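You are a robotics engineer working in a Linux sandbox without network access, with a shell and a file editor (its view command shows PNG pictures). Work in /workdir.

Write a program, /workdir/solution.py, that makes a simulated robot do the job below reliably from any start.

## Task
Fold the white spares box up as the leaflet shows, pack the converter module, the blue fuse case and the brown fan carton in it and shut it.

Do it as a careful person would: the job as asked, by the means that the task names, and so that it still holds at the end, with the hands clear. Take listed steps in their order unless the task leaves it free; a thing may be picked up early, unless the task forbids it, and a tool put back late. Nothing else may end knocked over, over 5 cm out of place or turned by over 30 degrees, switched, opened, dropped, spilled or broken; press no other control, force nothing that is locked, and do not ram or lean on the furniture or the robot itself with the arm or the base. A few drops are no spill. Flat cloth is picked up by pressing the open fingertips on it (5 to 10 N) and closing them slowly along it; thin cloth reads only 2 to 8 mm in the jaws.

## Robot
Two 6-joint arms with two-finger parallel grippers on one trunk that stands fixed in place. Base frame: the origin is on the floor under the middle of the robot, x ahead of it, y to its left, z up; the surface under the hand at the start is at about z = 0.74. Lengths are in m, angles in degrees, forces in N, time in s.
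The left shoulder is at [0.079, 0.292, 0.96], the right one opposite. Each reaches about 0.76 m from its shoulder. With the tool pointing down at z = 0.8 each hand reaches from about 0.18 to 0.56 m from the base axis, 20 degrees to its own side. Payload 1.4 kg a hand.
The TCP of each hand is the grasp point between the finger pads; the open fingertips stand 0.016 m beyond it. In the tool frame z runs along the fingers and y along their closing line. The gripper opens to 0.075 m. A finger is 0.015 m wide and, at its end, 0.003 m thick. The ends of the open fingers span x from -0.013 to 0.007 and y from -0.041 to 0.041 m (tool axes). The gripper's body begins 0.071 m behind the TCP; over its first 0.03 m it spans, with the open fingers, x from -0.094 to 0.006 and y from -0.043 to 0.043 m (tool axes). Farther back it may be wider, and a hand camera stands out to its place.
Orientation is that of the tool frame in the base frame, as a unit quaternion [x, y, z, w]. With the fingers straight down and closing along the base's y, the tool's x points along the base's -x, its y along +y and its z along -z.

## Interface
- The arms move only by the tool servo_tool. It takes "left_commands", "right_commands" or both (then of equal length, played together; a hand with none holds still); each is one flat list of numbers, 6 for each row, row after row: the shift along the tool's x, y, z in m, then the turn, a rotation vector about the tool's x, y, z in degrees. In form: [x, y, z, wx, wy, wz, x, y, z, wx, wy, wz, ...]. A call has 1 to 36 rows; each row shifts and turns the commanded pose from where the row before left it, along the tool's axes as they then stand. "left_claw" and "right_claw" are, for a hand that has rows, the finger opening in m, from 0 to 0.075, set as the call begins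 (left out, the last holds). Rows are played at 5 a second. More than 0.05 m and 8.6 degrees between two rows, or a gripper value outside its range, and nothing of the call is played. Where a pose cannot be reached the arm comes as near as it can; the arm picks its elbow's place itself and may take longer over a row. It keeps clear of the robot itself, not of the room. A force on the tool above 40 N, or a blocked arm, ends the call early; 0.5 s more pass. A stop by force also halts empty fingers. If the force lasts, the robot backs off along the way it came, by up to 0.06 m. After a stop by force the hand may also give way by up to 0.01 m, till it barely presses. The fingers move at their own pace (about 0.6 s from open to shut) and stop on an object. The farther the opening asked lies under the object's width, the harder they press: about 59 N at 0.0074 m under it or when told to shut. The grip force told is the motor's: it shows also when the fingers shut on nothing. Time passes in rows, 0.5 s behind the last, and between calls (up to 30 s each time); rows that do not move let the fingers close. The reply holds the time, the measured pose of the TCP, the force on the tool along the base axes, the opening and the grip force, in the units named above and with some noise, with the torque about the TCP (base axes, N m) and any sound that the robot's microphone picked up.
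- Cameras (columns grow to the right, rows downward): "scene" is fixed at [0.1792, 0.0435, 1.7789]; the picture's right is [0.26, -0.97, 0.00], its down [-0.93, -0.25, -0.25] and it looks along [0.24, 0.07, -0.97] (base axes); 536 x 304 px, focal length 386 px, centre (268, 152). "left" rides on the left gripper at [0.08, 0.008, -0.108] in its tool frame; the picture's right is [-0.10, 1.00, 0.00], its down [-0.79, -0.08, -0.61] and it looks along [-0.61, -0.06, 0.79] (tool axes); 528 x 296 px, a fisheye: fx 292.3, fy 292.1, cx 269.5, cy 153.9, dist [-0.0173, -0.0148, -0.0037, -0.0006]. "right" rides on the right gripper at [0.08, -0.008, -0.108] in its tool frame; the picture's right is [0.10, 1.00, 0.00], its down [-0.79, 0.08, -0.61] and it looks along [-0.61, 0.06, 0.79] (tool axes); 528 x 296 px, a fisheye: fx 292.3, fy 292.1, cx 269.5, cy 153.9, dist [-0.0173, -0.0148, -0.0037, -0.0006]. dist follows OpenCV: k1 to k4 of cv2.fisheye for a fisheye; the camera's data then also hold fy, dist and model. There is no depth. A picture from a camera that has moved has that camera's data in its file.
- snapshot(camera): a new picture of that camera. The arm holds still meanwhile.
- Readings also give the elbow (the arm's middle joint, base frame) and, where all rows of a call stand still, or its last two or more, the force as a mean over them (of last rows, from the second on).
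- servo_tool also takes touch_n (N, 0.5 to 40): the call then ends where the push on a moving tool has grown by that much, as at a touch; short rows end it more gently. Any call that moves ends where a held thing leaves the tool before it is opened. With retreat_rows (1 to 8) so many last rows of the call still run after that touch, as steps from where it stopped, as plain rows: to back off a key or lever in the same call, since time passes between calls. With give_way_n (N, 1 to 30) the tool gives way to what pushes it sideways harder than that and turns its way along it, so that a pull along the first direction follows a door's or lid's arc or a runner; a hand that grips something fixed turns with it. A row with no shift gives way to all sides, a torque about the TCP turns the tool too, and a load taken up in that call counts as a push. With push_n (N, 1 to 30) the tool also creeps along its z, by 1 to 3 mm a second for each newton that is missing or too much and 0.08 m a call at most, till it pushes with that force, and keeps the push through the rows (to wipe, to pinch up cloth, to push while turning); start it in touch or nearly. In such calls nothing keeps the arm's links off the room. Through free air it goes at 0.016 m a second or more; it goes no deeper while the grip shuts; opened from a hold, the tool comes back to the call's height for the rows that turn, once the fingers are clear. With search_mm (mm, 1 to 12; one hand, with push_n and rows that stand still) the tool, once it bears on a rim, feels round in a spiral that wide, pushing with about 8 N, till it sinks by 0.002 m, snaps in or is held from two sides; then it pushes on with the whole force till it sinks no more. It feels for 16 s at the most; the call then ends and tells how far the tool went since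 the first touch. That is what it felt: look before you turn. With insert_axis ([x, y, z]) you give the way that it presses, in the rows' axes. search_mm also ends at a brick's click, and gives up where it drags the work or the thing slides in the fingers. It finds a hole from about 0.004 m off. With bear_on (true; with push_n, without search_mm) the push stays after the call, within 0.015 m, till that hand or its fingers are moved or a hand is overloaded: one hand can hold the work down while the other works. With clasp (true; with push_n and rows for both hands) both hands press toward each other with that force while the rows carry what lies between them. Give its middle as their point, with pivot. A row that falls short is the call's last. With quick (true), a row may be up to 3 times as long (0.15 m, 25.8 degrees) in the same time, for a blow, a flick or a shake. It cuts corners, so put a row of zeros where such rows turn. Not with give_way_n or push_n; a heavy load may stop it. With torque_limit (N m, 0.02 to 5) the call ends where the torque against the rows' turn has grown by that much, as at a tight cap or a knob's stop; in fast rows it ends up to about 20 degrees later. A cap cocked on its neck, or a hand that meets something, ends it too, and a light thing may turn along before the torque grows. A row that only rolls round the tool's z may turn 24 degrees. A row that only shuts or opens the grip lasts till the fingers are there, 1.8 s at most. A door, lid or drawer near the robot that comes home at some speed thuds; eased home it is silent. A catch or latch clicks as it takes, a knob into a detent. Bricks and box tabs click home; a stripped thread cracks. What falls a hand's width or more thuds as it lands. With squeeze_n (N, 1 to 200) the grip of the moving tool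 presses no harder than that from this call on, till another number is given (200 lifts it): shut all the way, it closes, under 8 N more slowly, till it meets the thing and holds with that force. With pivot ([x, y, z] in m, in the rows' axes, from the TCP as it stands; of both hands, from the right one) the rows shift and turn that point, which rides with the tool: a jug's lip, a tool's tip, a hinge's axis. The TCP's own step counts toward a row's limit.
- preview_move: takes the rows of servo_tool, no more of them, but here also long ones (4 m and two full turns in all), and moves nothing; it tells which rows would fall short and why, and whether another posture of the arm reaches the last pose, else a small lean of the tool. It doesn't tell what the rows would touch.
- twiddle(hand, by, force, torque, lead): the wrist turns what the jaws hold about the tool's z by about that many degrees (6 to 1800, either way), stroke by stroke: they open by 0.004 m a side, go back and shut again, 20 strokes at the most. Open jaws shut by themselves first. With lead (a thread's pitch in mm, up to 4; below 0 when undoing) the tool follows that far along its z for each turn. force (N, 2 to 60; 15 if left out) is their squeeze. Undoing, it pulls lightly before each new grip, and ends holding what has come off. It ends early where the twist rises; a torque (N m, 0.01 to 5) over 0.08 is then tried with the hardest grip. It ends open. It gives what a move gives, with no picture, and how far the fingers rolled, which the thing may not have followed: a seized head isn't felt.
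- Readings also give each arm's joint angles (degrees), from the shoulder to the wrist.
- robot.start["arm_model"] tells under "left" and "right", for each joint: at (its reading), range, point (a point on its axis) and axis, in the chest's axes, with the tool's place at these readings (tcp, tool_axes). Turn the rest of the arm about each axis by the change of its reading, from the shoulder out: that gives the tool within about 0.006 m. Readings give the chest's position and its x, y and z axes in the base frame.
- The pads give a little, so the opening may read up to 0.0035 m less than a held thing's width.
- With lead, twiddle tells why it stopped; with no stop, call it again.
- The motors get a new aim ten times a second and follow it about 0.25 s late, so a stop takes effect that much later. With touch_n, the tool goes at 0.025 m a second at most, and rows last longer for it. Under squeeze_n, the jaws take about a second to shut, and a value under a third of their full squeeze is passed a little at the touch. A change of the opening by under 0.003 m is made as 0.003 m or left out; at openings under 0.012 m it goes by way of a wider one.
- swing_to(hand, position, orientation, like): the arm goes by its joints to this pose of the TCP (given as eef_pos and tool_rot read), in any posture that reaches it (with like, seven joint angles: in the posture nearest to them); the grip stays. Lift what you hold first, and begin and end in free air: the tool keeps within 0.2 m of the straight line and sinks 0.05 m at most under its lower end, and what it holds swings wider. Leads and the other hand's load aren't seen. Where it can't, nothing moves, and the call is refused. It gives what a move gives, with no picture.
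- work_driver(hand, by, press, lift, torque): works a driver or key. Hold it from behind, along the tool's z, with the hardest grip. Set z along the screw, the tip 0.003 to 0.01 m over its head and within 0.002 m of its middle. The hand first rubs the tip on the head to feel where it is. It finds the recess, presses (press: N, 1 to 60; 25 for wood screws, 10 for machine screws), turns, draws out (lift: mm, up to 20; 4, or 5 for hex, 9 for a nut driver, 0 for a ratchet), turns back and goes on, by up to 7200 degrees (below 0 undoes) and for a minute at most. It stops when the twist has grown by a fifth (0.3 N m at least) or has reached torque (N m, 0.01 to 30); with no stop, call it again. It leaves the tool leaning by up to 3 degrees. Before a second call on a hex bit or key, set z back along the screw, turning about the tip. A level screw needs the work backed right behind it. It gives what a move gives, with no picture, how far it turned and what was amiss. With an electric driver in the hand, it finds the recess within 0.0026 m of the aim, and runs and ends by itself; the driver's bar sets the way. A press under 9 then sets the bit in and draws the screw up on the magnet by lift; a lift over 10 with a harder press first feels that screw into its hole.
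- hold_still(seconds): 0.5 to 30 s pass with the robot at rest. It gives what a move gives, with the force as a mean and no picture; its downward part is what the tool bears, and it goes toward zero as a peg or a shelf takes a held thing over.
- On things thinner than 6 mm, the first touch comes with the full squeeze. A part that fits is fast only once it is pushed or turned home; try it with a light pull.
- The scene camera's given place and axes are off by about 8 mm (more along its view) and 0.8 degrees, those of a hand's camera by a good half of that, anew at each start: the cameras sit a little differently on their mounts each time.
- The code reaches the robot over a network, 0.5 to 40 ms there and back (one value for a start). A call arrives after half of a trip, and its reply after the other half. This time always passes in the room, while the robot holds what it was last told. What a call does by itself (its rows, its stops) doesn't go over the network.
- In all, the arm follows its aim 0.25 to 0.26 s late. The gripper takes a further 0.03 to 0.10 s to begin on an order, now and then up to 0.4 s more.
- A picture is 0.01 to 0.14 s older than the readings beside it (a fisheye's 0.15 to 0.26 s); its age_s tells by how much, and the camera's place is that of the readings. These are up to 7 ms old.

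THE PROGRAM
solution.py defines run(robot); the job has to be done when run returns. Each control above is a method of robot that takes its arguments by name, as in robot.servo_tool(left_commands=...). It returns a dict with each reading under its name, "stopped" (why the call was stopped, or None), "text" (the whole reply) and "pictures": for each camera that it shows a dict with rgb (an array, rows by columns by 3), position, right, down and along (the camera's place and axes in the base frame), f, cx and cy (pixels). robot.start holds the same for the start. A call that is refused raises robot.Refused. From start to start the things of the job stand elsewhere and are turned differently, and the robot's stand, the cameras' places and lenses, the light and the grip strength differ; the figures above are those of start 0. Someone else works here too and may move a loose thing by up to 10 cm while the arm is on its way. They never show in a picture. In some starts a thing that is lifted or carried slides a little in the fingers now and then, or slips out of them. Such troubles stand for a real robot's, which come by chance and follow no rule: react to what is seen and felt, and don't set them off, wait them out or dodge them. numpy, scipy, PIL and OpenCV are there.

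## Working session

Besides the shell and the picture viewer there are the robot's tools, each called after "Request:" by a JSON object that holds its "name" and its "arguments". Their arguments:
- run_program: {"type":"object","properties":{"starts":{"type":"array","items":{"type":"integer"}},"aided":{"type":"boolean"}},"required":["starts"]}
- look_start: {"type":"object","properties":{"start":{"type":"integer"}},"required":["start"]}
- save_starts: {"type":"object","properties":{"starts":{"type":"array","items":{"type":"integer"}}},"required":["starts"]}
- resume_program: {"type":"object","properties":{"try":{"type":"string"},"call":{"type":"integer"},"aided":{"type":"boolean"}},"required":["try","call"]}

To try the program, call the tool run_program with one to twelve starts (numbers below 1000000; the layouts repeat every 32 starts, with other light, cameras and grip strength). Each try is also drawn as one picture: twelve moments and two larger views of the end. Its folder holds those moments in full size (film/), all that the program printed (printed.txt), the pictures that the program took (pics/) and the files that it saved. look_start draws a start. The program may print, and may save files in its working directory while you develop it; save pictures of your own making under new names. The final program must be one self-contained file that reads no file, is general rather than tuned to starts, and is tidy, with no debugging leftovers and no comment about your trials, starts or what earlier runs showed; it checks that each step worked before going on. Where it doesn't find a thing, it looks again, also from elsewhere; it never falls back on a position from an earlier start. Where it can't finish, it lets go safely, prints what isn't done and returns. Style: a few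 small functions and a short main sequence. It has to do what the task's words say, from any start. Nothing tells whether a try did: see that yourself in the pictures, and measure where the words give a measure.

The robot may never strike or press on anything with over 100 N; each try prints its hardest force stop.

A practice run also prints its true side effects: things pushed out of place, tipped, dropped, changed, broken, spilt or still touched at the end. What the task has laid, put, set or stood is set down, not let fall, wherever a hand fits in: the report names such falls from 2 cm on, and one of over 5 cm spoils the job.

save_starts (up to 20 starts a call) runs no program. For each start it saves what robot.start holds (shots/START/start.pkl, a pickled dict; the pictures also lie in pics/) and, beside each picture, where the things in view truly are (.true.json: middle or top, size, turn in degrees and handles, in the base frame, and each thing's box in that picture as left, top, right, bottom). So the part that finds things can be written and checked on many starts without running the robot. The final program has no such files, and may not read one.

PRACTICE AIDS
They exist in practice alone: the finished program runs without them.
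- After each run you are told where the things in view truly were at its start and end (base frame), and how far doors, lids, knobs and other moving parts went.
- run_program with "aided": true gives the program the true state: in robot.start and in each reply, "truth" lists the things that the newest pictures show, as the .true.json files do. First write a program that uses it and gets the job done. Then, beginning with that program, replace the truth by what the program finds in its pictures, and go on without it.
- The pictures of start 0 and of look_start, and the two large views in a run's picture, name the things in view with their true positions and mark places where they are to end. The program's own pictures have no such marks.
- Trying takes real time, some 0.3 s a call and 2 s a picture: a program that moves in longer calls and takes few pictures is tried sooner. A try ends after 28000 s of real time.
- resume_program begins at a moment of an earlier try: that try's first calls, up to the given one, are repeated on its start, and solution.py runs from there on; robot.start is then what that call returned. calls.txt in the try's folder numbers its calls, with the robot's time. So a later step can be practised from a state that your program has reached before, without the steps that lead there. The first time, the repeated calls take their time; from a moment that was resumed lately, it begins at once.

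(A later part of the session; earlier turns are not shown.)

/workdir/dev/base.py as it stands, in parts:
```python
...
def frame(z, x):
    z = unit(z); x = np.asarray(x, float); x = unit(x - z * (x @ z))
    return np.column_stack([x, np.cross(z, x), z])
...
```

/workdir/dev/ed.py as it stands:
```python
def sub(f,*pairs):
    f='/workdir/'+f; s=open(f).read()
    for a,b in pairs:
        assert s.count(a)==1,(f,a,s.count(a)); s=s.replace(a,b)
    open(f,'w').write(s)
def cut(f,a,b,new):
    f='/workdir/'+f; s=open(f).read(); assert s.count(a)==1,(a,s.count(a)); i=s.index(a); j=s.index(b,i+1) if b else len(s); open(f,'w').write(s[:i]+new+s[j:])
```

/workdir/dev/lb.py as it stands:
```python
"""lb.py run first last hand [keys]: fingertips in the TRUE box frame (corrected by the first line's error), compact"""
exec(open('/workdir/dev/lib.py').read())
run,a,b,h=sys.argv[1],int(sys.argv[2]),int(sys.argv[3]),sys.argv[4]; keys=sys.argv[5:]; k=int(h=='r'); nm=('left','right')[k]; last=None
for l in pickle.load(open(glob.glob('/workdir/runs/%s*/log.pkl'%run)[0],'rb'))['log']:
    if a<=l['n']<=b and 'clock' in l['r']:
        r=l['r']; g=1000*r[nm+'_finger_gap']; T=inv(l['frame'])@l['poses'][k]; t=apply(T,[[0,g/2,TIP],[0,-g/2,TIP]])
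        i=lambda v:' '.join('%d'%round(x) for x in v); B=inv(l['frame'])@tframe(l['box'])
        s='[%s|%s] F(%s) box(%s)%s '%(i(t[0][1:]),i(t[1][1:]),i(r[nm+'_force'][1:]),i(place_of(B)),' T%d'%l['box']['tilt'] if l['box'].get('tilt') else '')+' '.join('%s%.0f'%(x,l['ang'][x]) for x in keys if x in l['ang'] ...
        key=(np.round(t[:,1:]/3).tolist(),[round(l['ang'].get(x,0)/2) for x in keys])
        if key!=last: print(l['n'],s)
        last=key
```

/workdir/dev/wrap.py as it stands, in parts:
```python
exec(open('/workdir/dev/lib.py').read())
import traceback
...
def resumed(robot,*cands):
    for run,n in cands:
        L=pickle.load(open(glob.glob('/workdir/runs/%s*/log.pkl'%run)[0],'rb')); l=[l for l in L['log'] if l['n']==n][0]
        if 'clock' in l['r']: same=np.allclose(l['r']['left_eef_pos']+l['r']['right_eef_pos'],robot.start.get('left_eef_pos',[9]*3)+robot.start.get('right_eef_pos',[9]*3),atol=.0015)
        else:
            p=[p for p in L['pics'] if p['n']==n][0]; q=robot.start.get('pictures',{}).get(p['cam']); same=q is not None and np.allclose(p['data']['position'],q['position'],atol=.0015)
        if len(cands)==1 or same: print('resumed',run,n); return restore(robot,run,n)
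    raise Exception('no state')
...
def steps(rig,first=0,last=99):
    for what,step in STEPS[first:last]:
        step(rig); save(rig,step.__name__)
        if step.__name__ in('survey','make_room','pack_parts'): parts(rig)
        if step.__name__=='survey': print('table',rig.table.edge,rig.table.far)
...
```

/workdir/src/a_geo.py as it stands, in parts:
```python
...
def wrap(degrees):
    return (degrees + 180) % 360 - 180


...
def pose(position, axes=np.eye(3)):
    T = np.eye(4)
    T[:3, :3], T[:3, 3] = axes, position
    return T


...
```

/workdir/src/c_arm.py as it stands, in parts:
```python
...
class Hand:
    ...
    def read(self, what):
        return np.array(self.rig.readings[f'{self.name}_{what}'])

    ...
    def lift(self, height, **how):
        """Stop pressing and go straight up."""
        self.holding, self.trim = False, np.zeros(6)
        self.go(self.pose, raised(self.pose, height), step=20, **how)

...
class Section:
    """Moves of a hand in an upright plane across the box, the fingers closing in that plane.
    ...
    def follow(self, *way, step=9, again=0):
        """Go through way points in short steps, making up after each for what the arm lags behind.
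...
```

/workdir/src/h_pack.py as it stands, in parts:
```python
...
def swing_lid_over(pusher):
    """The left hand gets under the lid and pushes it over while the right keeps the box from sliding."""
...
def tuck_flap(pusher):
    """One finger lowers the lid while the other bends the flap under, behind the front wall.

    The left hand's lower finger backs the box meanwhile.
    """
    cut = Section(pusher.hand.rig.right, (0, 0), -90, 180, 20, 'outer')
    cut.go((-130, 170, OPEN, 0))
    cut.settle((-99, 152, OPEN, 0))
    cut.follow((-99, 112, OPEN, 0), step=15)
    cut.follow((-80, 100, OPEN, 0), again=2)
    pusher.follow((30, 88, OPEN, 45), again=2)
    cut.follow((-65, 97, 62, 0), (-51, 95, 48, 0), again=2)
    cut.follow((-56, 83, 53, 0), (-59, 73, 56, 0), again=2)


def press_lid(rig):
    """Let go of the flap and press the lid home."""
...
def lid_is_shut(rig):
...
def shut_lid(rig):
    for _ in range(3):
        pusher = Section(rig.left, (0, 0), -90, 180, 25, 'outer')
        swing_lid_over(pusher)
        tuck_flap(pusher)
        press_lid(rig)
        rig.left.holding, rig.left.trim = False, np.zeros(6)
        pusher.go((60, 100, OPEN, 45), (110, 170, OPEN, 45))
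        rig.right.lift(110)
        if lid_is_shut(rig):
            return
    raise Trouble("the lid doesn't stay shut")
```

Request:
{"name": "resume_program", "arguments": {"try": "099_start0", "call": 963, "aided": true}}

```text
start 0: the program ran to its end; ended at 2594 s after 308 calls; force stops 0; side effects: none; picture: runs/102_start0/film.png
truly, at the start (base frame, m): white spares box middle [0.415, 0.133, 0.741], turned -5.0 degrees; converter module middle [0.571, -0.081, 0.749], turned -130.0 degrees; white spares box inside top [0.415, 0.135, 0.743], turned -5.0 degrees; blue fuse case middle [0.406, -0.308, 0.749], turned -120.0 degrees; brown fan carton middle [0.434, -0.145, 0.749], turned 18.0 degrees; white spares box left side middle [0.287, 0.144, 0.741], turned to 0.0 degrees (shut 90.0, open 0.0); white spares box back wall middle [0.424, 0.241, 0.741], turned to -0.0 degrees (shut 90.0, open 0.0); white spares box left back ear middle [0.297, 0.251, 0.741], turned to 0.0 degrees (shut 90.0, open 0.0); white spares box front wall middle [0.406, 0.025, 0.741], turned to -0.0 degrees (shut 90.0, open 0.0); white spares box left front ear middle [0.278, 0.037, 0.741], turned to -0.0 degrees (shut 90.0, open 0.0); white spares box wall top middle [0.403, -0.005, 0.741], turned to -0.0 degrees (shut 90.0, open 0.0); white spares box right side middle [0.543, 0.122, 0.741], turned to 0.0 degrees (shut 90.0, open 0.0); white spares box lid middle [0.433, 0.344, 0.741], turned to 0.0 degrees (shut 90.0, open 0.0); white spares box left lid wing middle [0.317, 0.357, 0.741], turned to 0.0 degrees (shut 90.0, open 0.0); white spares box right back ear middle [0.552, 0.229, 0.741], turned to 0.0 degrees (shut 90.0, open 0.0); white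 spares box inner wall middle [0.4, -0.034, 0.741], turned to -0.0 degrees (shut 90.0, open 0.0)
truly, at the end (base frame, m): white spares box middle [0.374, -0.051, 0.741], turned -1.0 degrees; converter module middle [0.346, -0.018, 0.752], turned -175.0 degrees; white spares box inside top [0.374, -0.049, 0.743], turned -1.0 degrees; blue fuse case middle [0.339, -0.088, 0.752], turned 179.0 degrees; brown fan carton middle [0.42, -0.072, 0.752], turned 0.0 degrees; white spares box lid flap middle [0.375, -0.003, 0.935], turned to 56.6 degrees (shut 90.0, open 0.0); white spares box left lid wing middle [0.278, 0.023, 0.853], turned to 88.6 degrees (shut 90.0, open 0.0); white spares box wall top middle [0.372, -0.129, 0.795], turned to 88.0 degrees (shut 90.0, open 0.0); white spares box left front ear middle [0.3, -0.128, 0.768], turned to 89.6 degrees (shut 90.0, open 0.0); white spares box left side middle [0.272, -0.049, 0.768], turned to 90.4 degrees (shut 90.0, open 0.0); white spares box lid middle [0.376, 0.041, 0.856], turned to 55.7 degrees (shut 90.0, open 0.0); white spares box inner wall middle [0.372, -0.126, 0.769], turned to 91.2 degrees (shut 90.0, open 0.0); white spares box front wall middle [0.372, -0.133, 0.768], turned to 89.5 degrees (shut 90.0, open 0.0); white spares box left back ear middle [0.304, 0.03, 0.768], turned to 87.7 degrees (shut 90.0, open 0.0); white spares box right lid wing middle [0.47, 0.018, 0.853], turned to 96.0 degrees (shut 90.0, open 0.0); white spares box back wall middle [0.376, 0.047, 0.762], turned to 51.4 degrees (shut 90.0, open 0.0)
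truly, parts that move: white spares box left side turns from 90 (shut) to 0 (open) degrees: 0 at the start, 0 to 90.7 on the way, 90.4 at the end; white spares box back wall turns from 90 (shut) to 0 (open) degrees: -0 at the start, -0 to 90.5 on the way, 51.4 at the end; white spares box left back ear turns from 90 (shut) to 0 (open) degrees: 0 at the start, 0 to 121.2 on the way, 87.7 at the end; white spares box front wall turns from 90 (shut) to 0 (open) degrees: -0 at the start, -0 to 90.5 on the way, 89.5 at the end; white spares box left front ear turns from 90 (shut) to 0 (open) degrees: -0 at the start, -0 to 90.7 on the way, 89.6 at the end; white spares box wall top turns from 90 (shut) to 0 (open) degrees: -0 at the start, -0 to 88.4 on the way, 88 at the end; white spares box right side turns from 90 (shut) to 0 (open) degrees: 0 at the start, 0 to 91.4 on the way, 91.2 at the end; white spares box lid turns from 90 (shut) to 0 (open) degrees: 0 at the start, 0 to 91.2 on the way, 55.7 at the end
```

```bash
cd /workdir; r=102; cut -c1-210 runs/${r}_*/out.txt | sed 's/real.* lid/ lid/' | head -24 | tail -17
```

```text
## 1031 pack_parts t=2142  lid 9 ebL 84 efL 90 fw 90 bw 27 efR 90 wR 92 sL 89 ebR 85 sR 89
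converter [391.  56.  -5.]/[407.  60. 176.] blue [381.  -3.  -4.]/[397.   1. 177.] brown [459.   7.  -3.]/[477.  12.  -2.]
1033 l see [(109, 0.97)] [430  24  -3] e[-2 -1 -2  0] 
1036 r see [(180, 0.85)] [414  20  -4] e[-17  -6  -1  -1] 
1065 r see [(207, 0.91)] [412  14  -4] e[-18  -5  -2   0] 
## 1065 swing_lid_over t=2198  lid 54 ebL 90 efL 90 fw 90 bw 90 efR 90 wR 92 sL 89 ebR 90 sR 89
## 1093 tuck_flap t=2222  lid 91 ebL 89 efL 90 fw 90 bw 87 efR 90 wR 92 sL 89 ebR 89 sR 89
## 1096 press_lid t=2257  lid 91 ebL 89 efL 90 fw 89 bw 87 efR 90 wR 92 sL 89 ebR 89 sR 89
1101 r see [(180, 0.82)] [410  13  -3] e[-14  -3  -9  -1] lid 90/55
1103 r see [(140, 0.85)] [415  11  -3] e[-10  -4  -7  -1] bw 90/51 lid 90/55
1105 r MISS [(84, 0.73), (86, 0.73), (86, 0.73)] [415  11  -3] e[-10  -4  -7  -1] lid 90/55
1107 r MISS [(207, 0.9), (207, 0.9)] [415  11  -3] e[-10  -4  -7  -1] bw 51/51 lid 50/55
1109 r MISS [(108, 0.77), (107, 0.76), (108, 0.77), (120, 0.66)] [415  11  -3] e[-10  -4  -7  -1] bw 51/51 lid 50/55
1111 r MISS [(141, 0.97), (141, 0.97)] [415  11  -3] e[-10  -4  -7  -1] lid 50/55
1113 r see [(274, 0.82)] [409  11  -3] e[-16  -4   1  -1] bw 57/51 lid 50/55
## 1113 lid_is_shut=False t=2293  lid 55 ebL 87 efL 90 fw 90 bw 51 efR 90 wR 92 sL 89 ebR 87 sR 89
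1115 l see [(64, 0.98)] [416  20  -3] e[-9  4 -1 -1] 
```

```bash
cd /workdir; python3 dev/lb.py 102_start0 1066 1100 r bw lid fl;  python3 dev/lb.py 102_start0 1060 1100 l | tail -12
```

```text
1066 [-59 174|-134 174] F(-2 -2) box(18 5 0) bw90 lid54 fl65
1067 [-27 156|-102 156] F(-3 -1) box(18 5 0) bw90 lid54 fl65
1068 [-24 155|-99 155] F(-2 -1) box(18 5 0) bw90 lid54 fl65
1069 [-23 146|-98 145] F(0 1) box(18 5 0) bw90 lid54 fl65
1070 [-22 129|-97 129] F(-1 0) box(18 5 0) bw90 lid55 fl65
1071 [-23 118|-98 117] F(-2 0) box(18 5 0) bw90 lid59 fl65
1072 [-19 109|-94 109] F(-2 1) box(17 5 0) bw90 lid62 fl65
1073 [-11 106|-86 106] F(-2 1) box(18 5 0) bw90 lid62 fl65
1074 [-6 102|-81 102] F(-2 2) box(18 5 0) bw90 lid63 fl72
1075 [-6 103|-81 103] F(0 0) box(18 3 0) bw90 lid63 fl75
1078 [-7 102|-75 102] F(-3 0) box(18 3 0) bw89 lid64 fl82
1079 [-5 100|-67 101] F(-3 1) box(18 3 0) bw86 lid68 fl92
1081 [-4 99|-66 99] F(-4 1) box(18 3 0) bw85 lid70 fl92
1082 [-6 99|-61 99] F(-3 2) box(18 3 0) bw85 lid71 fl104
1083 [-5 100|-54 100] F(-4 2) box(18 3 0) bw85 lid70 fl117
1084 [-5 100|-54 100] F(-5 4) box(18 3 0) bw85 lid70 fl117
1086 [-4 99|-53 99] F(-4 8) box(18 5 1) bw85 lid70 fl116
1087 [-2 90|-56 89] F(-5 7) box(19 7 1) bw86 lid74 fl112
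1089 [-1 89|-56 89] F(-4 9) box(19 7 1) bw86 lid74 fl111
1090 [-1 85|-56 85] F(-8 10) box(19 8 1) T2 bw86 lid78 fl110
1091 [3 81|-52 80] F(-5 10) box(20 9 1) T8 bw87 lid85 fl109
1092 [5 78|-50 77] F(-4 10) box(20 10 1) T12 bw87 lid90 fl108
1093 [5 78|-50 76] F(-5 11) box(20 10 1) T13 bw87 lid91 fl107
1094 [15 69|-60 69] F(-1 7) box(19 6 0) T10 bw87 lid91 fl104
1095 [14 69|-61 71] F(-1 12) box(19 6 0) T11 bw87 lid91 fl104
1096 [13 69|-62 71] F(-1 11) box(20 5 0) T11 bw87 lid91 fl104
1098 [12 173|-63 176] F(-1 -2) box(13 2 2) bw70 lid56 fl82
1100 [-85 162|-138 162] F(0 1) box(13 2 2) lid55 fl82
1076 [85 35|32 88] F(1 1) box(18 3 0) 
1077 [87 35|34 88] F(0 0) box(18 3 0) 
1079 [87 35|35 88] F(1 -1) box(18 3 0) 
1086 [89 34|36 87] F(1 0) box(18 5 1) 
1090 [92 34|38 86] F(2 1) box(19 8 1) T2 
1091 [94 33|40 85] F(2 1) box(20 9 1) T8 
1092 [96 32|42 84] F(2 1) box(20 10 1) T12 
1094 [93 33|40 85] F(0 0) box(19 6 0) T10 
1096 [92 34|38 86] F(0 -1) box(20 5 0) T11 
1097 [169 115|116 167] F(0 -2) box(20 5 0) T11 
1098 [170 116|117 169] F(0 -1) box(13 2 2) 
1099 [459 248|405 248] F(-1 -1) box(13 2 2) 
```

```bash
cd /workdir; python3 - <<'E'
import sys; sys.path.insert(0,'/workdir/dev')
from ed import *
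sub('src/h_pack.py',('''    pusher.follow((30, 88, OPEN, 45), again=2)
    cut.follow((-65, 97, 62, 0), (-51, 95, 48, 0), again=2)
    cut.follow((-56, 83, 53, 0), (-59, 73, 56, 0), again=2)
''','''    pusher.follow((30, 98, OPEN, 45), again=2)
    cut.go((-66, 94, 66, -4), gap=66, step=5)
    cut.go((-54, 89, 58, -6), gap=58, step=5, still=2)
    cut.go((-57, 77, 58, -6), (-62, 68, 58, -6), step=3, still=2)
'''))
E
cat > solution.py <<'E'
exec(open('/workdir/dev/wrap.py').read())
def main(robot):
    VERB[0]=1
    rig=resumed(robot,('099_start6',1124),('099_start0',963)); steps(rig,7,8)
    pusher = Section(rig.left, (0, 0), -90, 180, 25, 'outer')
    swing_lid_over(pusher); tuck_flap(pusher); press_lid(rig)
    rig.left.holding, rig.left.trim = False, np.zeros(6)
    pusher.go((60, 110, OPEN, 45), (110, 170, OPEN, 45))
    rig.right.lift(110); lid_is_shut(rig)
E
sed -i 's/pusher.go((60, 100, OPEN, 45), (110/pusher.go((60, 110, OPEN, 45), (110/' src/h_pack.py
```

```text
(no output)
```

Request:
{"name": "resume_program", "arguments": {"try": "099_start0", "call": 963, "aided": true}}

```text
start 0: the program ran to its end; ended at 2262 s after 127 calls; force stops 0; side effects: none; picture: runs/103_start0/film.png
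truly, at the start (base frame, m): white spares box middle [0.415, 0.133, 0.741], turned -5.0 degrees; converter module middle [0.571, -0.081, 0.749], turned -130.0 degrees; white spares box inside top [0.415, 0.135, 0.743], turned -5.0 degrees; blue fuse case middle [0.406, -0.308, 0.749], turned -120.0 degrees; brown fan carton middle [0.434, -0.145, 0.749], turned 18.0 degrees; white spares box left side middle [0.287, 0.144, 0.741], turned to 0.0 degrees (shut 90.0, open 0.0); white spares box back wall middle [0.424, 0.241, 0.741], turned to -0.0 degrees (shut 90.0, open 0.0); white spares box left back ear middle [0.297, 0.251, 0.741], turned to 0.0 degrees (shut 90.0, open 0.0); white spares box front wall middle [0.406, 0.025, 0.741], turned to -0.0 degrees (shut 90.0, open 0.0); white spares box left front ear middle [0.278, 0.037, 0.741], turned to -0.0 degrees (shut 90.0, open 0.0); white spares box wall top middle [0.403, -0.005, 0.741], turned to -0.0 degrees (shut 90.0, open 0.0); white spares box right side middle [0.543, 0.122, 0.741], turned to 0.0 degrees (shut 90.0, open 0.0); white spares box lid middle [0.433, 0.344, 0.741], turned to 0.0 degrees (shut 90.0, open 0.0); white spares box left lid wing middle [0.317, 0.357, 0.741], turned to 0.0 degrees (shut 90.0, open 0.0); white spares box right back ear middle [0.552, 0.229, 0.741], turned to 0.0 degrees (shut 90.0, open 0.0); white spares box inner wall middle [0.4, -0.034, 0.741], turned to -0.0 degrees (shut 90.0, open 0.0)
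truly, at the end (base frame, m): white spares box middle [0.43, 0.015, 0.741], turned -4.0 degrees; converter module middle [0.399, 0.05, 0.752], turned 176.0 degrees; white spares box inside top [0.43, 0.017, 0.743], turned -4.0 degrees; blue fuse case middle [0.393, -0.01, 0.752], turned 176.0 degrees; brown fan carton middle [0.476, 0.001, 0.752], turned -4.0 degrees; white spares box left front ear middle [0.352, -0.058, 0.768], turned to 89.6 degrees (shut 90.0, open 0.0); white spares box wall top middle [0.425, -0.063, 0.795], turned to 88.4 degrees (shut 90.0, open 0.0); white spares box lid flap middle [0.425, -0.055, 0.775], turned to 88.1 degrees (shut 90.0, open 0.0); white spares box front wall middle [0.424, -0.066, 0.768], turned to 89.5 degrees (shut 90.0, open 0.0); white spares box inner wall middle [0.425, -0.059, 0.769], turned to 90.9 degrees (shut 90.0, open 0.0); white spares box left lid wing middle [0.334, 0.025, 0.775], turned to 90.9 degrees (shut 90.0, open 0.0); white spares box left side middle [0.328, 0.022, 0.768], turned to 89.5 degrees (shut 90.0, open 0.0); white spares box lid middle [0.43, 0.023, 0.796], turned to 91.5 degrees (shut 90.0, open 0.0); white spares box left back ear middle [0.363, 0.099, 0.768], turned to 89.5 degrees (shut 90.0, open 0.0); white spares box back wall middle [0.435, 0.098, 0.768], turned to 87.5 degrees (shut 90.0, open 0.0); white spares box right lid wing middle [0.526, 0.013, 0.775], turned to 92.0 degrees (shut 90.0, open 0.0)
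truly, parts that move: white spares box left side turns from 90 (shut) to 0 (open) degrees: 0 at the start, 0 to 89.5 on the way, 89.5 at the end; white spares box back wall turns from 90 (shut) to 0 (open) degrees: -0 at the start, -0 to 90.5 on the way, 87.5 at the end; white spares box left back ear turns from 90 (shut) to 0 (open) degrees: 0 at the start, 0 to 90.1 on the way, 89.5 at the end; white spares box front wall turns from 90 (shut) to 0 (open) degrees: -0 at the start, -0 to 89.5 on the way, 89.5 at the end; white spares box left front ear turns from 90 (shut) to 0 (open) degrees: -0 at the start, -0 to 89.6 on the way, 89.6 at the end; white spares box wall top turns from 90 (shut) to 0 (open) degrees: -0 at the start, -0 to 88.4 on the way, 88.4 at the end; white spares box right side turns from 90 (shut) to 0 (open) degrees: 0 at the start, 0 to 89.5 on the way, 89.5 at the end; white spares box lid turns from 90 (shut) to 0 (open) degrees: 0 at the start, 0 to 92 on the way, 91.5 at the end
```

```bash
cd /workdir; r=103; cut -c1-210 runs/${r}_*/out.txt | sed 's/real.* lid/ lid/' | tail -7; python3 dev/lb.py $r 1070 1100 r bw lid fl
```

```text
1037 r see [(145, 0.74)] [415  19  -4] e[-17  -6  -1  -1] 
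1065 r see [(205, 0.9)] [412  12  -4] e[-18  -5  -2   0] 
## 1065 swing_lid_over t=2198  lid 56 ebL 90 efL 90 fw 90 bw 90 efR 90 wR 92 sL 89 ebR 90 sR 89
## 1082 tuck_flap t=2215  lid 81 ebL 89 efL 90 fw 90 bw 87 efR 90 wR 92 sL 89 ebR 89 sR 89
## 1085 press_lid t=2250  lid 92 ebL 90 efL 90 fw 90 bw 90 efR 90 wR 92 sL 89 ebR 90 sR 89
1090 r see [(206, 0.97)] [413  11  -4] e[-17  -6   1   0] 
## 1090 lid_is_shut=True t=2262  lid 92 ebL 90 efL 90 fw 90 bw 88 efR 90 wR 92 sL 90 ebR 90 sR 90
1070 [-21 145|-96 144] F(-1 1) box(18 5 0) bw90 lid55 fl65
1071 [-24 128|-99 128] F(1 2) box(18 5 0) bw90 lid56 fl65
1072 [-23 118|-97 118] F(1 2) box(18 5 0) bw90 lid59 fl65
1073 [-19 110|-94 110] F(-4 0) box(18 5 0) bw90 lid62 fl65
1074 [-10 106|-85 106] F(-4 1) box(18 5 0) bw90 lid62 fl66
1075 [-5 102|-80 102] F(-2 1) box(18 5 0) bw90 lid63 fl72
1076 [-6 102|-80 103] F(0 0) box(18 5 0) bw90 lid62 fl74
1080 [-6 98|-72 95] F(1 3) box(18 4 0) bw89 lid67 fl89
1081 [-6 96|-64 92] F(-1 2) box(18 4 0) bw88 lid69 fl102
1082 [-10 78|-68 73] F(-1 3) box(18 5 0) bw87 lid81 fl98
1083 [-3 74|-78 78] F(-2 0) box(18 5 0) bw87 lid83 fl93
1084 [-13 52|-87 62] F(1 10) box(18 5 0) bw90 lid92 fl88
1087 [-16 158|-91 169] F(3 0) box(18 4 0) bw88 lid92 fl88
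1089 [-86 161|-138 161] F(0 1) box(18 4 0) bw88 lid92 fl88
```

```bash
cd /workdir; python3 - <<'E'
import sys; sys.path.insert(0,'/workdir/dev')
from ed import *
sub('src/h_pack.py',("(-66, 94, 66, -4)","(-64, 94, 66, -4)"),("(-54, 89, 58, -6)","(-50, 89, 58, -6)"),("(-57, 77, 58, -6), (-62, 68, 58, -6)","(-53, 77, 58, -6), (-59, 68, 58, -6)"))
E
cat > solution.py <<'E'
exec(open('/workdir/dev/wrap.py').read())
def main(robot):
    VERB[0]=1
    rig=resumed(robot,('099_start6',1124),('099_start0',963)); off=[0,7,-3] if N[0]==963 else [0,-7,3]; steps(rig,7,8)
    pusher = Section(rig.left, (0, 0), -90, 180, 25, 'outer')
    swing_lid_over(pusher); rig.frame=rig.frame@pose(off); tuck_flap(pusher); press_lid(rig)
    rig.left.holding, rig.left.trim = False, np.zeros(6)
    pusher.go((60, 110, OPEN, 45), (110, 170, OPEN, 45))
    rig.right.lift(110); lid_is_shut(rig)
E
```

```text
(no output)
```

Request:
{"name": "resume_program", "arguments": {"try": "099_start0", "call": 963, "aided": true}}

```text
start 0: the program ran to its end; ended at 2259 s after 122 calls; force stops 0; side effects: none; picture: runs/104_start0/film.png
truly, at the start (base frame, m): white spares box middle [0.415, 0.133, 0.741], turned -5.0 degrees; converter module middle [0.571, -0.081, 0.749], turned -130.0 degrees; white spares box inside top [0.415, 0.135, 0.743], turned -5.0 degrees; blue fuse case middle [0.406, -0.308, 0.749], turned -120.0 degrees; brown fan carton middle [0.434, -0.145, 0.749], turned 18.0 degrees; white spares box left side middle [0.287, 0.144, 0.741], turned to 0.0 degrees (shut 90.0, open 0.0); white spares box back wall middle [0.424, 0.241, 0.741], turned to -0.0 degrees (shut 90.0, open 0.0); white spares box left back ear middle [0.297, 0.251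, 0.741], turned to 0.0 degrees (shut 90.0, open 0.0); white spares box front wall middle [0.406, 0.025, 0.741], turned to -0.0 degrees (shut 90.0, open 0.0); white spares box left front ear middle [0.278, 0.037, 0.741], turned to -0.0 degrees (shut 90.0, open 0.0); white spares box wall top middle [0.403, -0.005, 0.741], turned to -0.0 degrees (shut 90.0, open 0.0); white spares box right side middle [0.543, 0.122, 0.741], turned to 0.0 degrees (shut 90.0, open 0.0); white spares box lid middle [0.433, 0.344, 0.741], turned to 0.0 degrees (shut 90.0, open 0.0); white spares box left lid wing middle [0.317, 0.357, 0.741], turned to 0.0 degrees (shut 90.0, open 0.0); white spares box right back ear middle [0.552, 0.229, 0.741], turned to 0.0 degrees (shut 90.0, open 0.0); white spares box inner wall middle [0.4, -0.034, 0.741], turned to -0.0 degrees (shut 90.0, open 0.0)
truly, at the end (base frame, m): white spares box middle [0.429, 0.014, 0.741], turned -4.0 degrees; converter module middle [0.399, 0.047, 0.752], turned 176.0 degrees; white spares box inside top [0.429, 0.015, 0.743], turned -4.0 degrees; blue fuse case middle [0.392, -0.012, 0.752], turned 176.0 degrees; brown fan carton middle [0.475, 0.002, 0.752], turned -3.0 degrees; white spares box left front ear middle [0.352, -0.06, 0.768], turned to 89.6 degrees (shut 90.0, open 0.0); white spares box wall top middle [0.424, -0.065, 0.795], turned to 88.4 degrees (shut 90.0, open 0.0); white spares box lid flap middle [0.425, -0.057, 0.775], turned to 88.2 degrees (shut 90.0, open 0.0); white spares box left lid wing middle [0.333, 0.023, 0.776], turned to 90.4 degrees (shut 90.0, open 0.0); white spares box front wall middle [0.424, -0.068, 0.768], turned to 89.5 degrees (shut 90.0, open 0.0); white spares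 box inner wall middle [0.425, -0.061, 0.769], turned to 90.9 degrees (shut 90.0, open 0.0); white spares box left side middle [0.328, 0.02, 0.768], turned to 89.5 degrees (shut 90.0, open 0.0); white spares box lid middle [0.43, 0.021, 0.796], turned to 91.4 degrees (shut 90.0, open 0.0); white spares box left back ear middle [0.362, 0.096, 0.768], turned to 89.5 degrees (shut 90.0, open 0.0); white spares box back wall middle [0.434, 0.096, 0.768], turned to 87.5 degrees (shut 90.0, open 0.0); white spares box right lid wing middle [0.525, 0.011, 0.776], turned to 92.0 degrees (shut 90.0, open 0.0)
truly, parts that move: white spares box left side turns from 90 (shut) to 0 (open) degrees: 0 at the start, 0 to 89.5 on the way, 89.5 at the end; white spares box back wall turns from 90 (shut) to 0 (open) degrees: -0 at the start, -0 to 90.5 on the way, 87.5 at the end; white spares box left back ear turns from 90 (shut) to 0 (open) degrees: 0 at the start, 0 to 90.1 on the way, 89.5 at the end; white spares box front wall turns from 90 (shut) to 0 (open) degrees: -0 at the start, -0 to 89.5 on the way, 89.5 at the end; white spares box left front ear turns from 90 (shut) to 0 (open) degrees: -0 at the start, -0 to 89.6 on the way, 89.6 at the end; white spares box wall top turns from 90 (shut) to 0 (open) degrees: -0 at the start, -0 to 88.4 on the way, 88.4 at the end; white spares box right side turns from 90 (shut) to 0 (open) degrees: 0 at the start, 0 to 89.5 on the way, 89.5 at the end; white spares box lid turns from 90 (shut) to 0 (open) degrees: 0 at the start, 0 to 92 on the way, 91.4 at the end
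```

Request:
{"name": "resume_program", "arguments": {"try": "099_start6", "call": 1124, "aided": true}}

```text
start 6: the program ran to its end; ended at 2522 s after 122 calls; force stops 0; side effects: none; picture: runs/105_start6/film.png
truly, at the start (base frame, m): white spares box middle [0.381, 0.34, 0.741], turned -29.0 degrees; converter module middle [0.519, -0.032, 0.749], turned -93.0 degrees; white spares box inside top [0.382, 0.342, 0.743], turned -29.0 degrees; blue fuse case middle [0.361, -0.171, 0.749], turned -147.0 degrees; brown fan carton middle [0.375, -0.019, 0.749], turned -35.0 degrees; white spares box front wall middle [0.329, 0.245, 0.741], turned to -0.0 degrees (shut 90.0, open 0.0); white spares box wall top middle [0.315, 0.219, 0.741], turned to -0.0 degrees (shut 90.0, open 0.0); white spares box inner wall middle [0.301, 0.193, 0.741], turned to -0.0 degrees (shut 90.0, open 0.0); white spares box left front ear middle [0.217, 0.307, 0.741], turned to -0.0 degrees (shut 90.0, open 0.0); white spares box right front ear middle [0.442, 0.185, 0.741], turned to -0.0 degrees (shut 90.0, open 0.0); white spares box left side middle [0.269, 0.402, 0.741], turned to 0.0 degrees (shut 90.0, open 0.0); white spares box right side middle [0.494, 0.279, 0.741], turned to 0.0 degrees (shut 90.0, open 0.0); white spares box back wall middle [0.433, 0.435, 0.741], turned to -0.0 degrees (shut 90.0, open 0.0); white spares box left back ear middle [0.32, 0.496, 0.741], turned to 0.0 degrees (shut 90.0, open 0.0); white spares box right back ear middle [0.545, 0.374, 0.741], turned to 0.0 degrees (shut 90.0, open 0.0); leaflet middle [0.684, 0.256, 0.873], turned -101.0 degrees
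truly, at the end (base frame, m): white spares box middle [0.425, 0.033, 0.741], turned -1.0 degrees; converter module middle [0.405, 0.07, 0.752], turned 178.0 degrees; white spares box inside top [0.425, 0.035, 0.743], turned -1.0 degrees; blue fuse case middle [0.39, 0.01, 0.752], turned 178.0 degrees; brown fan carton middle [0.477, 0.021, 0.752], turned -1.0 degrees; white spares box left front ear middle [0.351, -0.043, 0.768], turned to 89.6 degrees (shut 90.0, open 0.0); white spares box wall top middle [0.424, -0.045, 0.795], turned to 81.9 degrees (shut 90.0, open 0.0); white spares box lid flap middle [0.424, -0.037, 0.776], turned to 88.4 degrees (shut 90.0, open 0.0); white spares box left lid wing middle [0.329, 0.039, 0.776], turned to 92.2 degrees (shut 90.0, open 0.0); white spares box front wall middle [0.423, -0.048, 0.768], turned to 89.5 degrees (shut 90.0, open 0.0); white spares box inner wall middle [0.424, -0.041, 0.769], turned to 97.3 degrees (shut 90.0, open 0.0); white spares box left side middle [0.324, 0.036, 0.768], turned to 89.6 degrees (shut 90.0, open 0.0); white spares box lid middle [0.426, 0.041, 0.796], turned to 91.1 degrees (shut 90.0, open 0.0); white spares box left back ear middle [0.355, 0.114, 0.768], turned to 89.5 degrees (shut 90.0, open 0.0); white spares box back wall middle [0.427, 0.116, 0.768], turned to 87.5 degrees (shut 90.0, open 0.0); white spares box right lid wing middle [0.523, 0.035, 0.776], turned to 88.7 degrees (shut 90.0, open 0.0)
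truly, parts that move: white spares box front wall turns from 90 (shut) to 0 (open) degrees: -0 at the start, -0 to 89.5 on the way, 89.5 at the end; white spares box wall top turns from 90 (shut) to 0 (open) degrees: -0 at the start, -0 to 81.9 on the way, 81.9 at the end; white spares box inner wall turns from 90 (shut) to 0 (open) degrees: -0 at the start, -0 to 97.3 on the way, 97.3 at the end; white spares box left front ear turns from 90 (shut) to 0 (open) degrees: -0 at the start, -0 to 89.6 on the way, 89.6 at the end; white spares box right front ear turns from 90 (shut) to 0 (open) degrees: -0 at the start, -0 to 89.6 on the way, 89.6 at the end; white spares box left side turns from 90 (shut) to 0 (open) degrees: 0 at the start, 0 to 89.6 on the way, 89.6 at the end; white spares box right side turns from 90 (shut) to 0 (open) degrees: 0 at the start, 0 to 89.6 on the way, 89.6 at the end; white spares box back wall turns from 90 (shut) to 0 (open) degrees: -0 at the start, -0 to 90.5 on the way, 87.5 at the end
```

```bash
cd /workdir; for r in 104 105; do cut -c1-210 runs/${r}_*/out.txt | sed 's/real.* lid/ lid/' | tail -6; n=$(grep swing_lid runs/${r}_*/out.txt | cut -d' ' -f2);  python3 dev/lb.py $r $((n+8)) $((n+24)) r bw lid fl; done
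```

```text
1061 r see [(207, 0.9)] [410  10  -4] e[-19  -6  -2   0] 
## 1061 swing_lid_over t=2196  lid 53 ebL 90 efL 90 fw 90 bw 90 efR 90 wR 92 sL 89 ebR 90 sR 89
## 1077 tuck_flap t=2212  lid 76 ebL 89 efL 90 fw 90 bw 86 efR 90 wR 92 sL 89 ebR 89 sR 89
## 1080 press_lid t=2248  lid 92 ebL 90 efL 90 fw 90 bw 90 efR 90 wR 92 sL 89 ebR 90 sR 89
1085 r see [(213, 0.99)] [412   9  -4] e[-17  -7   2   0] 
## 1085 lid_is_shut=True t=2259  lid 91 ebL 90 efL 90 fw 90 bw 88 efR 90 wR 92 sL 90 ebR 90 sR 90
1069 [-12 106|-87 106] F(-3 1) box(18 -1 0) bw90 lid62 fl72
1070 [-6 102|-81 102] F(0 1) box(19 -1 0) bw88 lid66 fl80
1071 [-6 102|-81 102] F(-1 1) box(18 -2 0) bw90 lid64 fl84
1075 [-5 97|-72 95] F(1 2) box(18 -3 0) bw88 lid68 fl101
1076 [-5 96|-63 93] F(-3 4) box(18 -2 0) bw86 lid71 fl116
1077 [-7 86|-65 81] F(-4 7) box(19 -1 1) bw86 lid76 fl116
1078 [1 79|-74 81] F(-1 3) box(19 -1 1) bw86 lid80 fl96
1079 [-9 54|-84 64] F(0 9) box(19 -1 1) bw90 lid92 fl88
1082 [-11 159|-85 169] F(-3 -2) box(19 -1 0) bw88 lid91 fl88
1083 [-11 159|-85 170] F(-2 -1) box(19 -1 0) bw88 lid91 fl88
1084 [-87 160|-139 160] F(1 1) box(19 -1 0) bw88 lid91 fl88
1222 r see [(226, 0.93)] [417  45  -1] e[-12   6  -8   1] 
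## 1222 swing_lid_over t=2459  lid 56 wt 82 efR 90 sR 89 ebR 90 wR 89 fl 66
## 1238 tuck_flap t=2475  lid 83 wt 82 efR 90 sR 89 ebR 89 wR 89 fl 93
## 1241 press_lid t=2511  lid 92 wt 82 efR 90 sR 89 ebR 91 wR 89 fl 88
1246 r see [(215, 0.93)] [417  37  -1] e[-8  4 -5  0] 
## 1246 lid_is_shut=True t=2522  lid 91 wt 82 efR 90 sR 90 ebR 90 wR 89 fl 88
1230 [-7 102|-82 102] F(-2 1) box(11 2 0) bw90 lid66 fl66
1232 [-5 102|-80 102] F(-1 0) box(10 -3 0) bw90 lid64 fl66
1236 [-1 98|-66 94] F(1 1) box(10 -3 0) bw87 lid69 fl83
1237 [-1 95|-59 91] F(-2 1) box(10 -3 0) bw87 lid71 fl95
1238 [-5 76|-63 71] F(0 3) box(10 -2 0) bw87 lid83 fl93
1239 [2 75|-73 77] F(0 0) box(10 -2 0) bw87 lid83 fl93
1240 [-10 53|-84 64] F(0 8) box(9 -4 0) bw90 lid92 fl88
1243 [-12 158|-87 170] F(-2 -2) box(8 -5 0) bw88 lid91 fl88
1245 [-77 154|-131 154] F(1 1) box(8 -5 0) bw88 lid91 fl88
```

```bash
cd /workdir && cp dev/full.py solution.py && cat solution.py && cat dev/wrap.py && wc src/*
```

```text
exec(open('/workdir/dev/wrap.py').read())
def main(robot):
    rig=Rig(robot); steps(rig)
exec(open('/workdir/dev/lib.py').read())
import traceback
OUT=open('out.txt','w',buffering=1); _print=print
def print(*a): _print(*a,file=OUT)
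TRUTH={}; LOG=[]; PICS=[]; N=[0]; FRESH=set(); T0=time.time(); VERB=[0]; CHEAT=[0]
def note(r):
    if r.get('truth') is not None: FRESH.clear()
    for t in r.get('truth') or []:
        k=SHORT.get(t['name'],t['name']); TRUTH[k]=t; FRESH.add(k)
def tang(keys=None,fresh=True): return ' '.join('%s %.0f'%(k,t['now']) for k,t in TRUTH.items() if 'now' in t and (k in keys.split() if keys else abs(t['now'])>1.5) and (k in FRESH or not fresh))
_call=Rig.call
def call(self,tool,**kw):
    r=_call(self,tool,**kw); N[0]+=1; note(r)
    st=r.get('stopped') or ' '.join(k+str(v)[:150] for k,v in r.items() if 'out of reach' in k)
    if st: print(N[0],'STOP',st.split(';')[0][:200],[f.name+':%d'%f.lineno for f in traceback.extract_stack()[-5:-2]])
    if r.get('heard'): print(N[0],'HEARD',r['heard'])
    LOG.append(dict(n=N[0],tool=tool,kw={k:v for k,v in kw.items() if 'commands' not in k},r={k:v for k,v in r.items() if k not in('pictures','text','truth')},poses=[h.pose for h in self.hands],cmds=[h.command for h in self.hands],
        ang={k:t['now'] for k,t in TRUTH.items() if 'now' in t and k in FRESH},box=TRUTH.get('box'),frame=self.frame,by=[f.name for f in traceback.extract_stack()[-7:-1]]))
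    if tool=='snapshot':
        c=kw['camera']; h={h.name:h for h in self.hands}.get(c)
        PICS.append(dict(n=N[0],cam=c,data=r['pictures'][c],camera=None if h is None else h.pose@h.mount,pose=None if h is None else h.pose,gap=h and h.gap,white=h and h.white,truth={k:TRUTH[k] for k in FRESH},frame=self.frame,angles=dict(self.angles)))
    return r
Rig.call=call
_fit=fit_box; FITS=[]
def fit_box(*a,**k):
    r=_fit(*a,**k); FITS.append(r); return r
_see=Rig.see
def see(self,picture,creases=(),**k):
    FITS.clear(); ok=_see(self,picture,creases,**k); PICS[-1].update(ok=ok,creases=creases,loose=self.loose,fit=(self.frame,dict(self.angles)) if ok else FITS[-1]); e=''; bad=not ok
    if 'box' in FRESH:
        d=to_vector(inv(tframe(TRUTH['box']))@self.frame); e='e'+str(np.round(d[[0,1,2,5]]).astype(int))
        w=['%s %.0f/%.0f'%(ABB[n],a,TRUTH[ABB[n]]['now']) for n,a in self.angles.items() if ABB[n] in FRESH and (abs(a-TRUTH[ABB[n]]['now'])>9 or n in [c[0] for c in creases])]
        e+=' '+' '.join(w)
    else: e=' '.join('%s %.0f'%(ABB[c[0]],self.angles[c[0]]) for c in creases)
    if CHEAT[0] and ok:
        for n,a in list(self.angles.items()):
            if ABB[n] in FRESH and a!=0 and n not in('front','top','inner') and abs(a-TRUTH[ABB[n]]['now'])>7: self.angles[n]=TRUTH[ABB[n]]['now']; e+=' CHEAT '+ABB[n]; bad=True
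    if bad or creases or VERB[0]: print(N[0],PICS[-1]['cam'][0],'see' if ok else 'MISS',[(f[2],round(float(f[3]),2)) for f in FITS[-(4 if bad else 1):]],np.round(place_of(self.frame)).astype(int),e)
    return ok
Rig.see=see
def save(rig,tag):
    robot=rig.robot; rig.robot=None; rd=rig.readings; rig.readings=None
    st=dict(rig={k:v for k,v in rig.__dict__.items() if k not in('left','right','hands','parts','table','picture')},table=rig.table and rig.table.__dict__,parts=[p.pose for p in rig.parts],hands=[{k:v for k,v in h.__dict__.items() if k not in('rig','arm')} for h in rig.hands],arms=[h.arm.__dict__ for h in rig.hands],n=N[0],truth=TRUTH)
    pickle.dump(st,open('state_%d.pkl'%N[0],'wb')); rig.robot=robot; rig.readings=rd
    print('##',N[0],tag,'t=%.0f real %.0f'%(rd['clock'],time.time()-T0),tang(fresh=False))
def resumed(robot,*cands):
    for run,n in cands:
        L=pickle.load(open(glob.glob('/workdir/runs/%s*/log.pkl'%run)[0],'rb')); l=[l for l in L['log'] if l['n']==n][0]
        if 'clock' in l['r']: same=np.allclose(l['r']['left_eef_pos']+l['r']['right_eef_pos'],robot.start.get('left_eef_pos',[9]*3)+robot.start.get('right_eef_pos',[9]*3),atol=.0015)
        else:
            p=[p for p in L['pics'] if p['n']==n][0]; q=robot.start.get('pictures',{}).get(p['cam']); same=q is not None and np.allclose(p['data']['position'],q['position'],atol=.0015)
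        if len(cands)==1 or same: print('resumed',run,n); return restore(robot,run,n)
    raise Exception('no state')
def restore(robot,run,n):
    st=pickle.load(open(glob.glob('/workdir/runs/%s*/state_%d.pkl'%(run,n))[0],'rb')); rig=Rig.__new__(Rig); rig.loose=[]; rig.clicks=0; rig.__dict__.update(st['rig']); rig.robot=robot; rig.hands=[]
    rig.table=Table.__new__(Table); rig.table.__dict__.update(st['table']); rig.parts=spare_parts()
    for p,T in zip(rig.parts,st['parts']): p.pose=T
    for d,a in zip(st['hands'],st['arms']):
        h=Hand.__new__(Hand); h.__dict__.update(d); h.rig=rig; h.arm=Arm.__new__(Arm); h.arm.__dict__.update(a); rig.hands.append(h)
    rig.left,rig.right=rig.hands; N[0]=n; TRUTH.update(st['truth']); rig.readings=robot.start; note(robot.start)
    if 'clock' not in robot.start: rig.readings=[l['r'] for l in pickle.load(open(glob.glob('/workdir/runs/%s*/log.pkl'%run)[0],'rb'))['log'] if l['n']<=n and 'clock' in l['r']][-1]
    return rig
def dump():
    for p in PICS:
        p['data']=dict(p['data']); p['data']['rgb']=cv2.imencode('.png',p['data']['rgb'])[1]
    pickle.dump(dict(log=LOG,pics=PICS),open('log.pkl','wb'))
def parts(rig):
    o=[]
    for p in rig.parts:
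        t=TRUTH.get(p.name); o.append('%s %s/%s'%(p.name.split()[0],None if p.pose is None else np.round(place_of(p.pose)),t and np.round([t['centre'][0]*1000,t['centre'][1]*1000,t['yaw']])))
    print(*o)
_drag=drag
def drag(rig,part,spot): print(N[0],'drag',part.name,np.round(part.pose[:2,3]),spot[:2]); _drag(rig,part,spot)
_slide=slide_box
def slide_box(rig,spot): print(N[0],'slide',np.round(place_of(rig.frame)),np.round(spot)); _slide(rig,spot)
_carry=carry_box
def carry_box(rig,g): print(N[0],'carry',np.round(place_of(rig.frame)),np.round(g)); _carry(rig,g)
_turn=turn_box
def turn_box(rig,d): a=place_of(rig.frame); r=_turn(rig,d); print(N[0],'turn',np.round(a),round(d),r,np.round(place_of(rig.frame))); return r

def hook(name):
    f=globals()[name]
    def g(*a,**k):
        r=f(*a,**k); rig=a[0] if isinstance(a[0],Rig) else a[0].hand.rig; save(rig,name+('' if r is None else '=%s'%r)); return r
    globals()[name]=g
for name in('crease_top','raise_front','roll_over','pinch_home','press_roll','front_stands','swing_lid_over','tuck_flap','press_lid','lid_is_shut'): hook(name)
def steps(rig,first=0,last=99):
    for what,step in STEPS[first:last]:
        step(rig); save(rig,step.__name__)
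        if step.__name__ in('survey','make_room','pack_parts'): parts(rig)
        if step.__name__=='survey': print('table',rig.table.edge,rig.table.far)
def run(robot):
    try: main(robot)
    except Trouble as t: print('TROUBLE',t)
    except Exception: print(traceback.format_exc())
    finally: dump()
  161   660  5215 src/a_geo.py
  200  1385 10326 src/b_box.py
  110   754  5883 src/bb_table.py
  334  1913 16382 src/c_arm.py
  185  1028  8698 src/d_rig.py
  207  1264  9362 src/e_move.py
  147   925  6557 src/f_fold.py
  149   660  5555 src/g_front.py
  191   940  7640 src/h_pack.py
   39   142  1400 src/z_main.py
 1723  9671 77018 total
```

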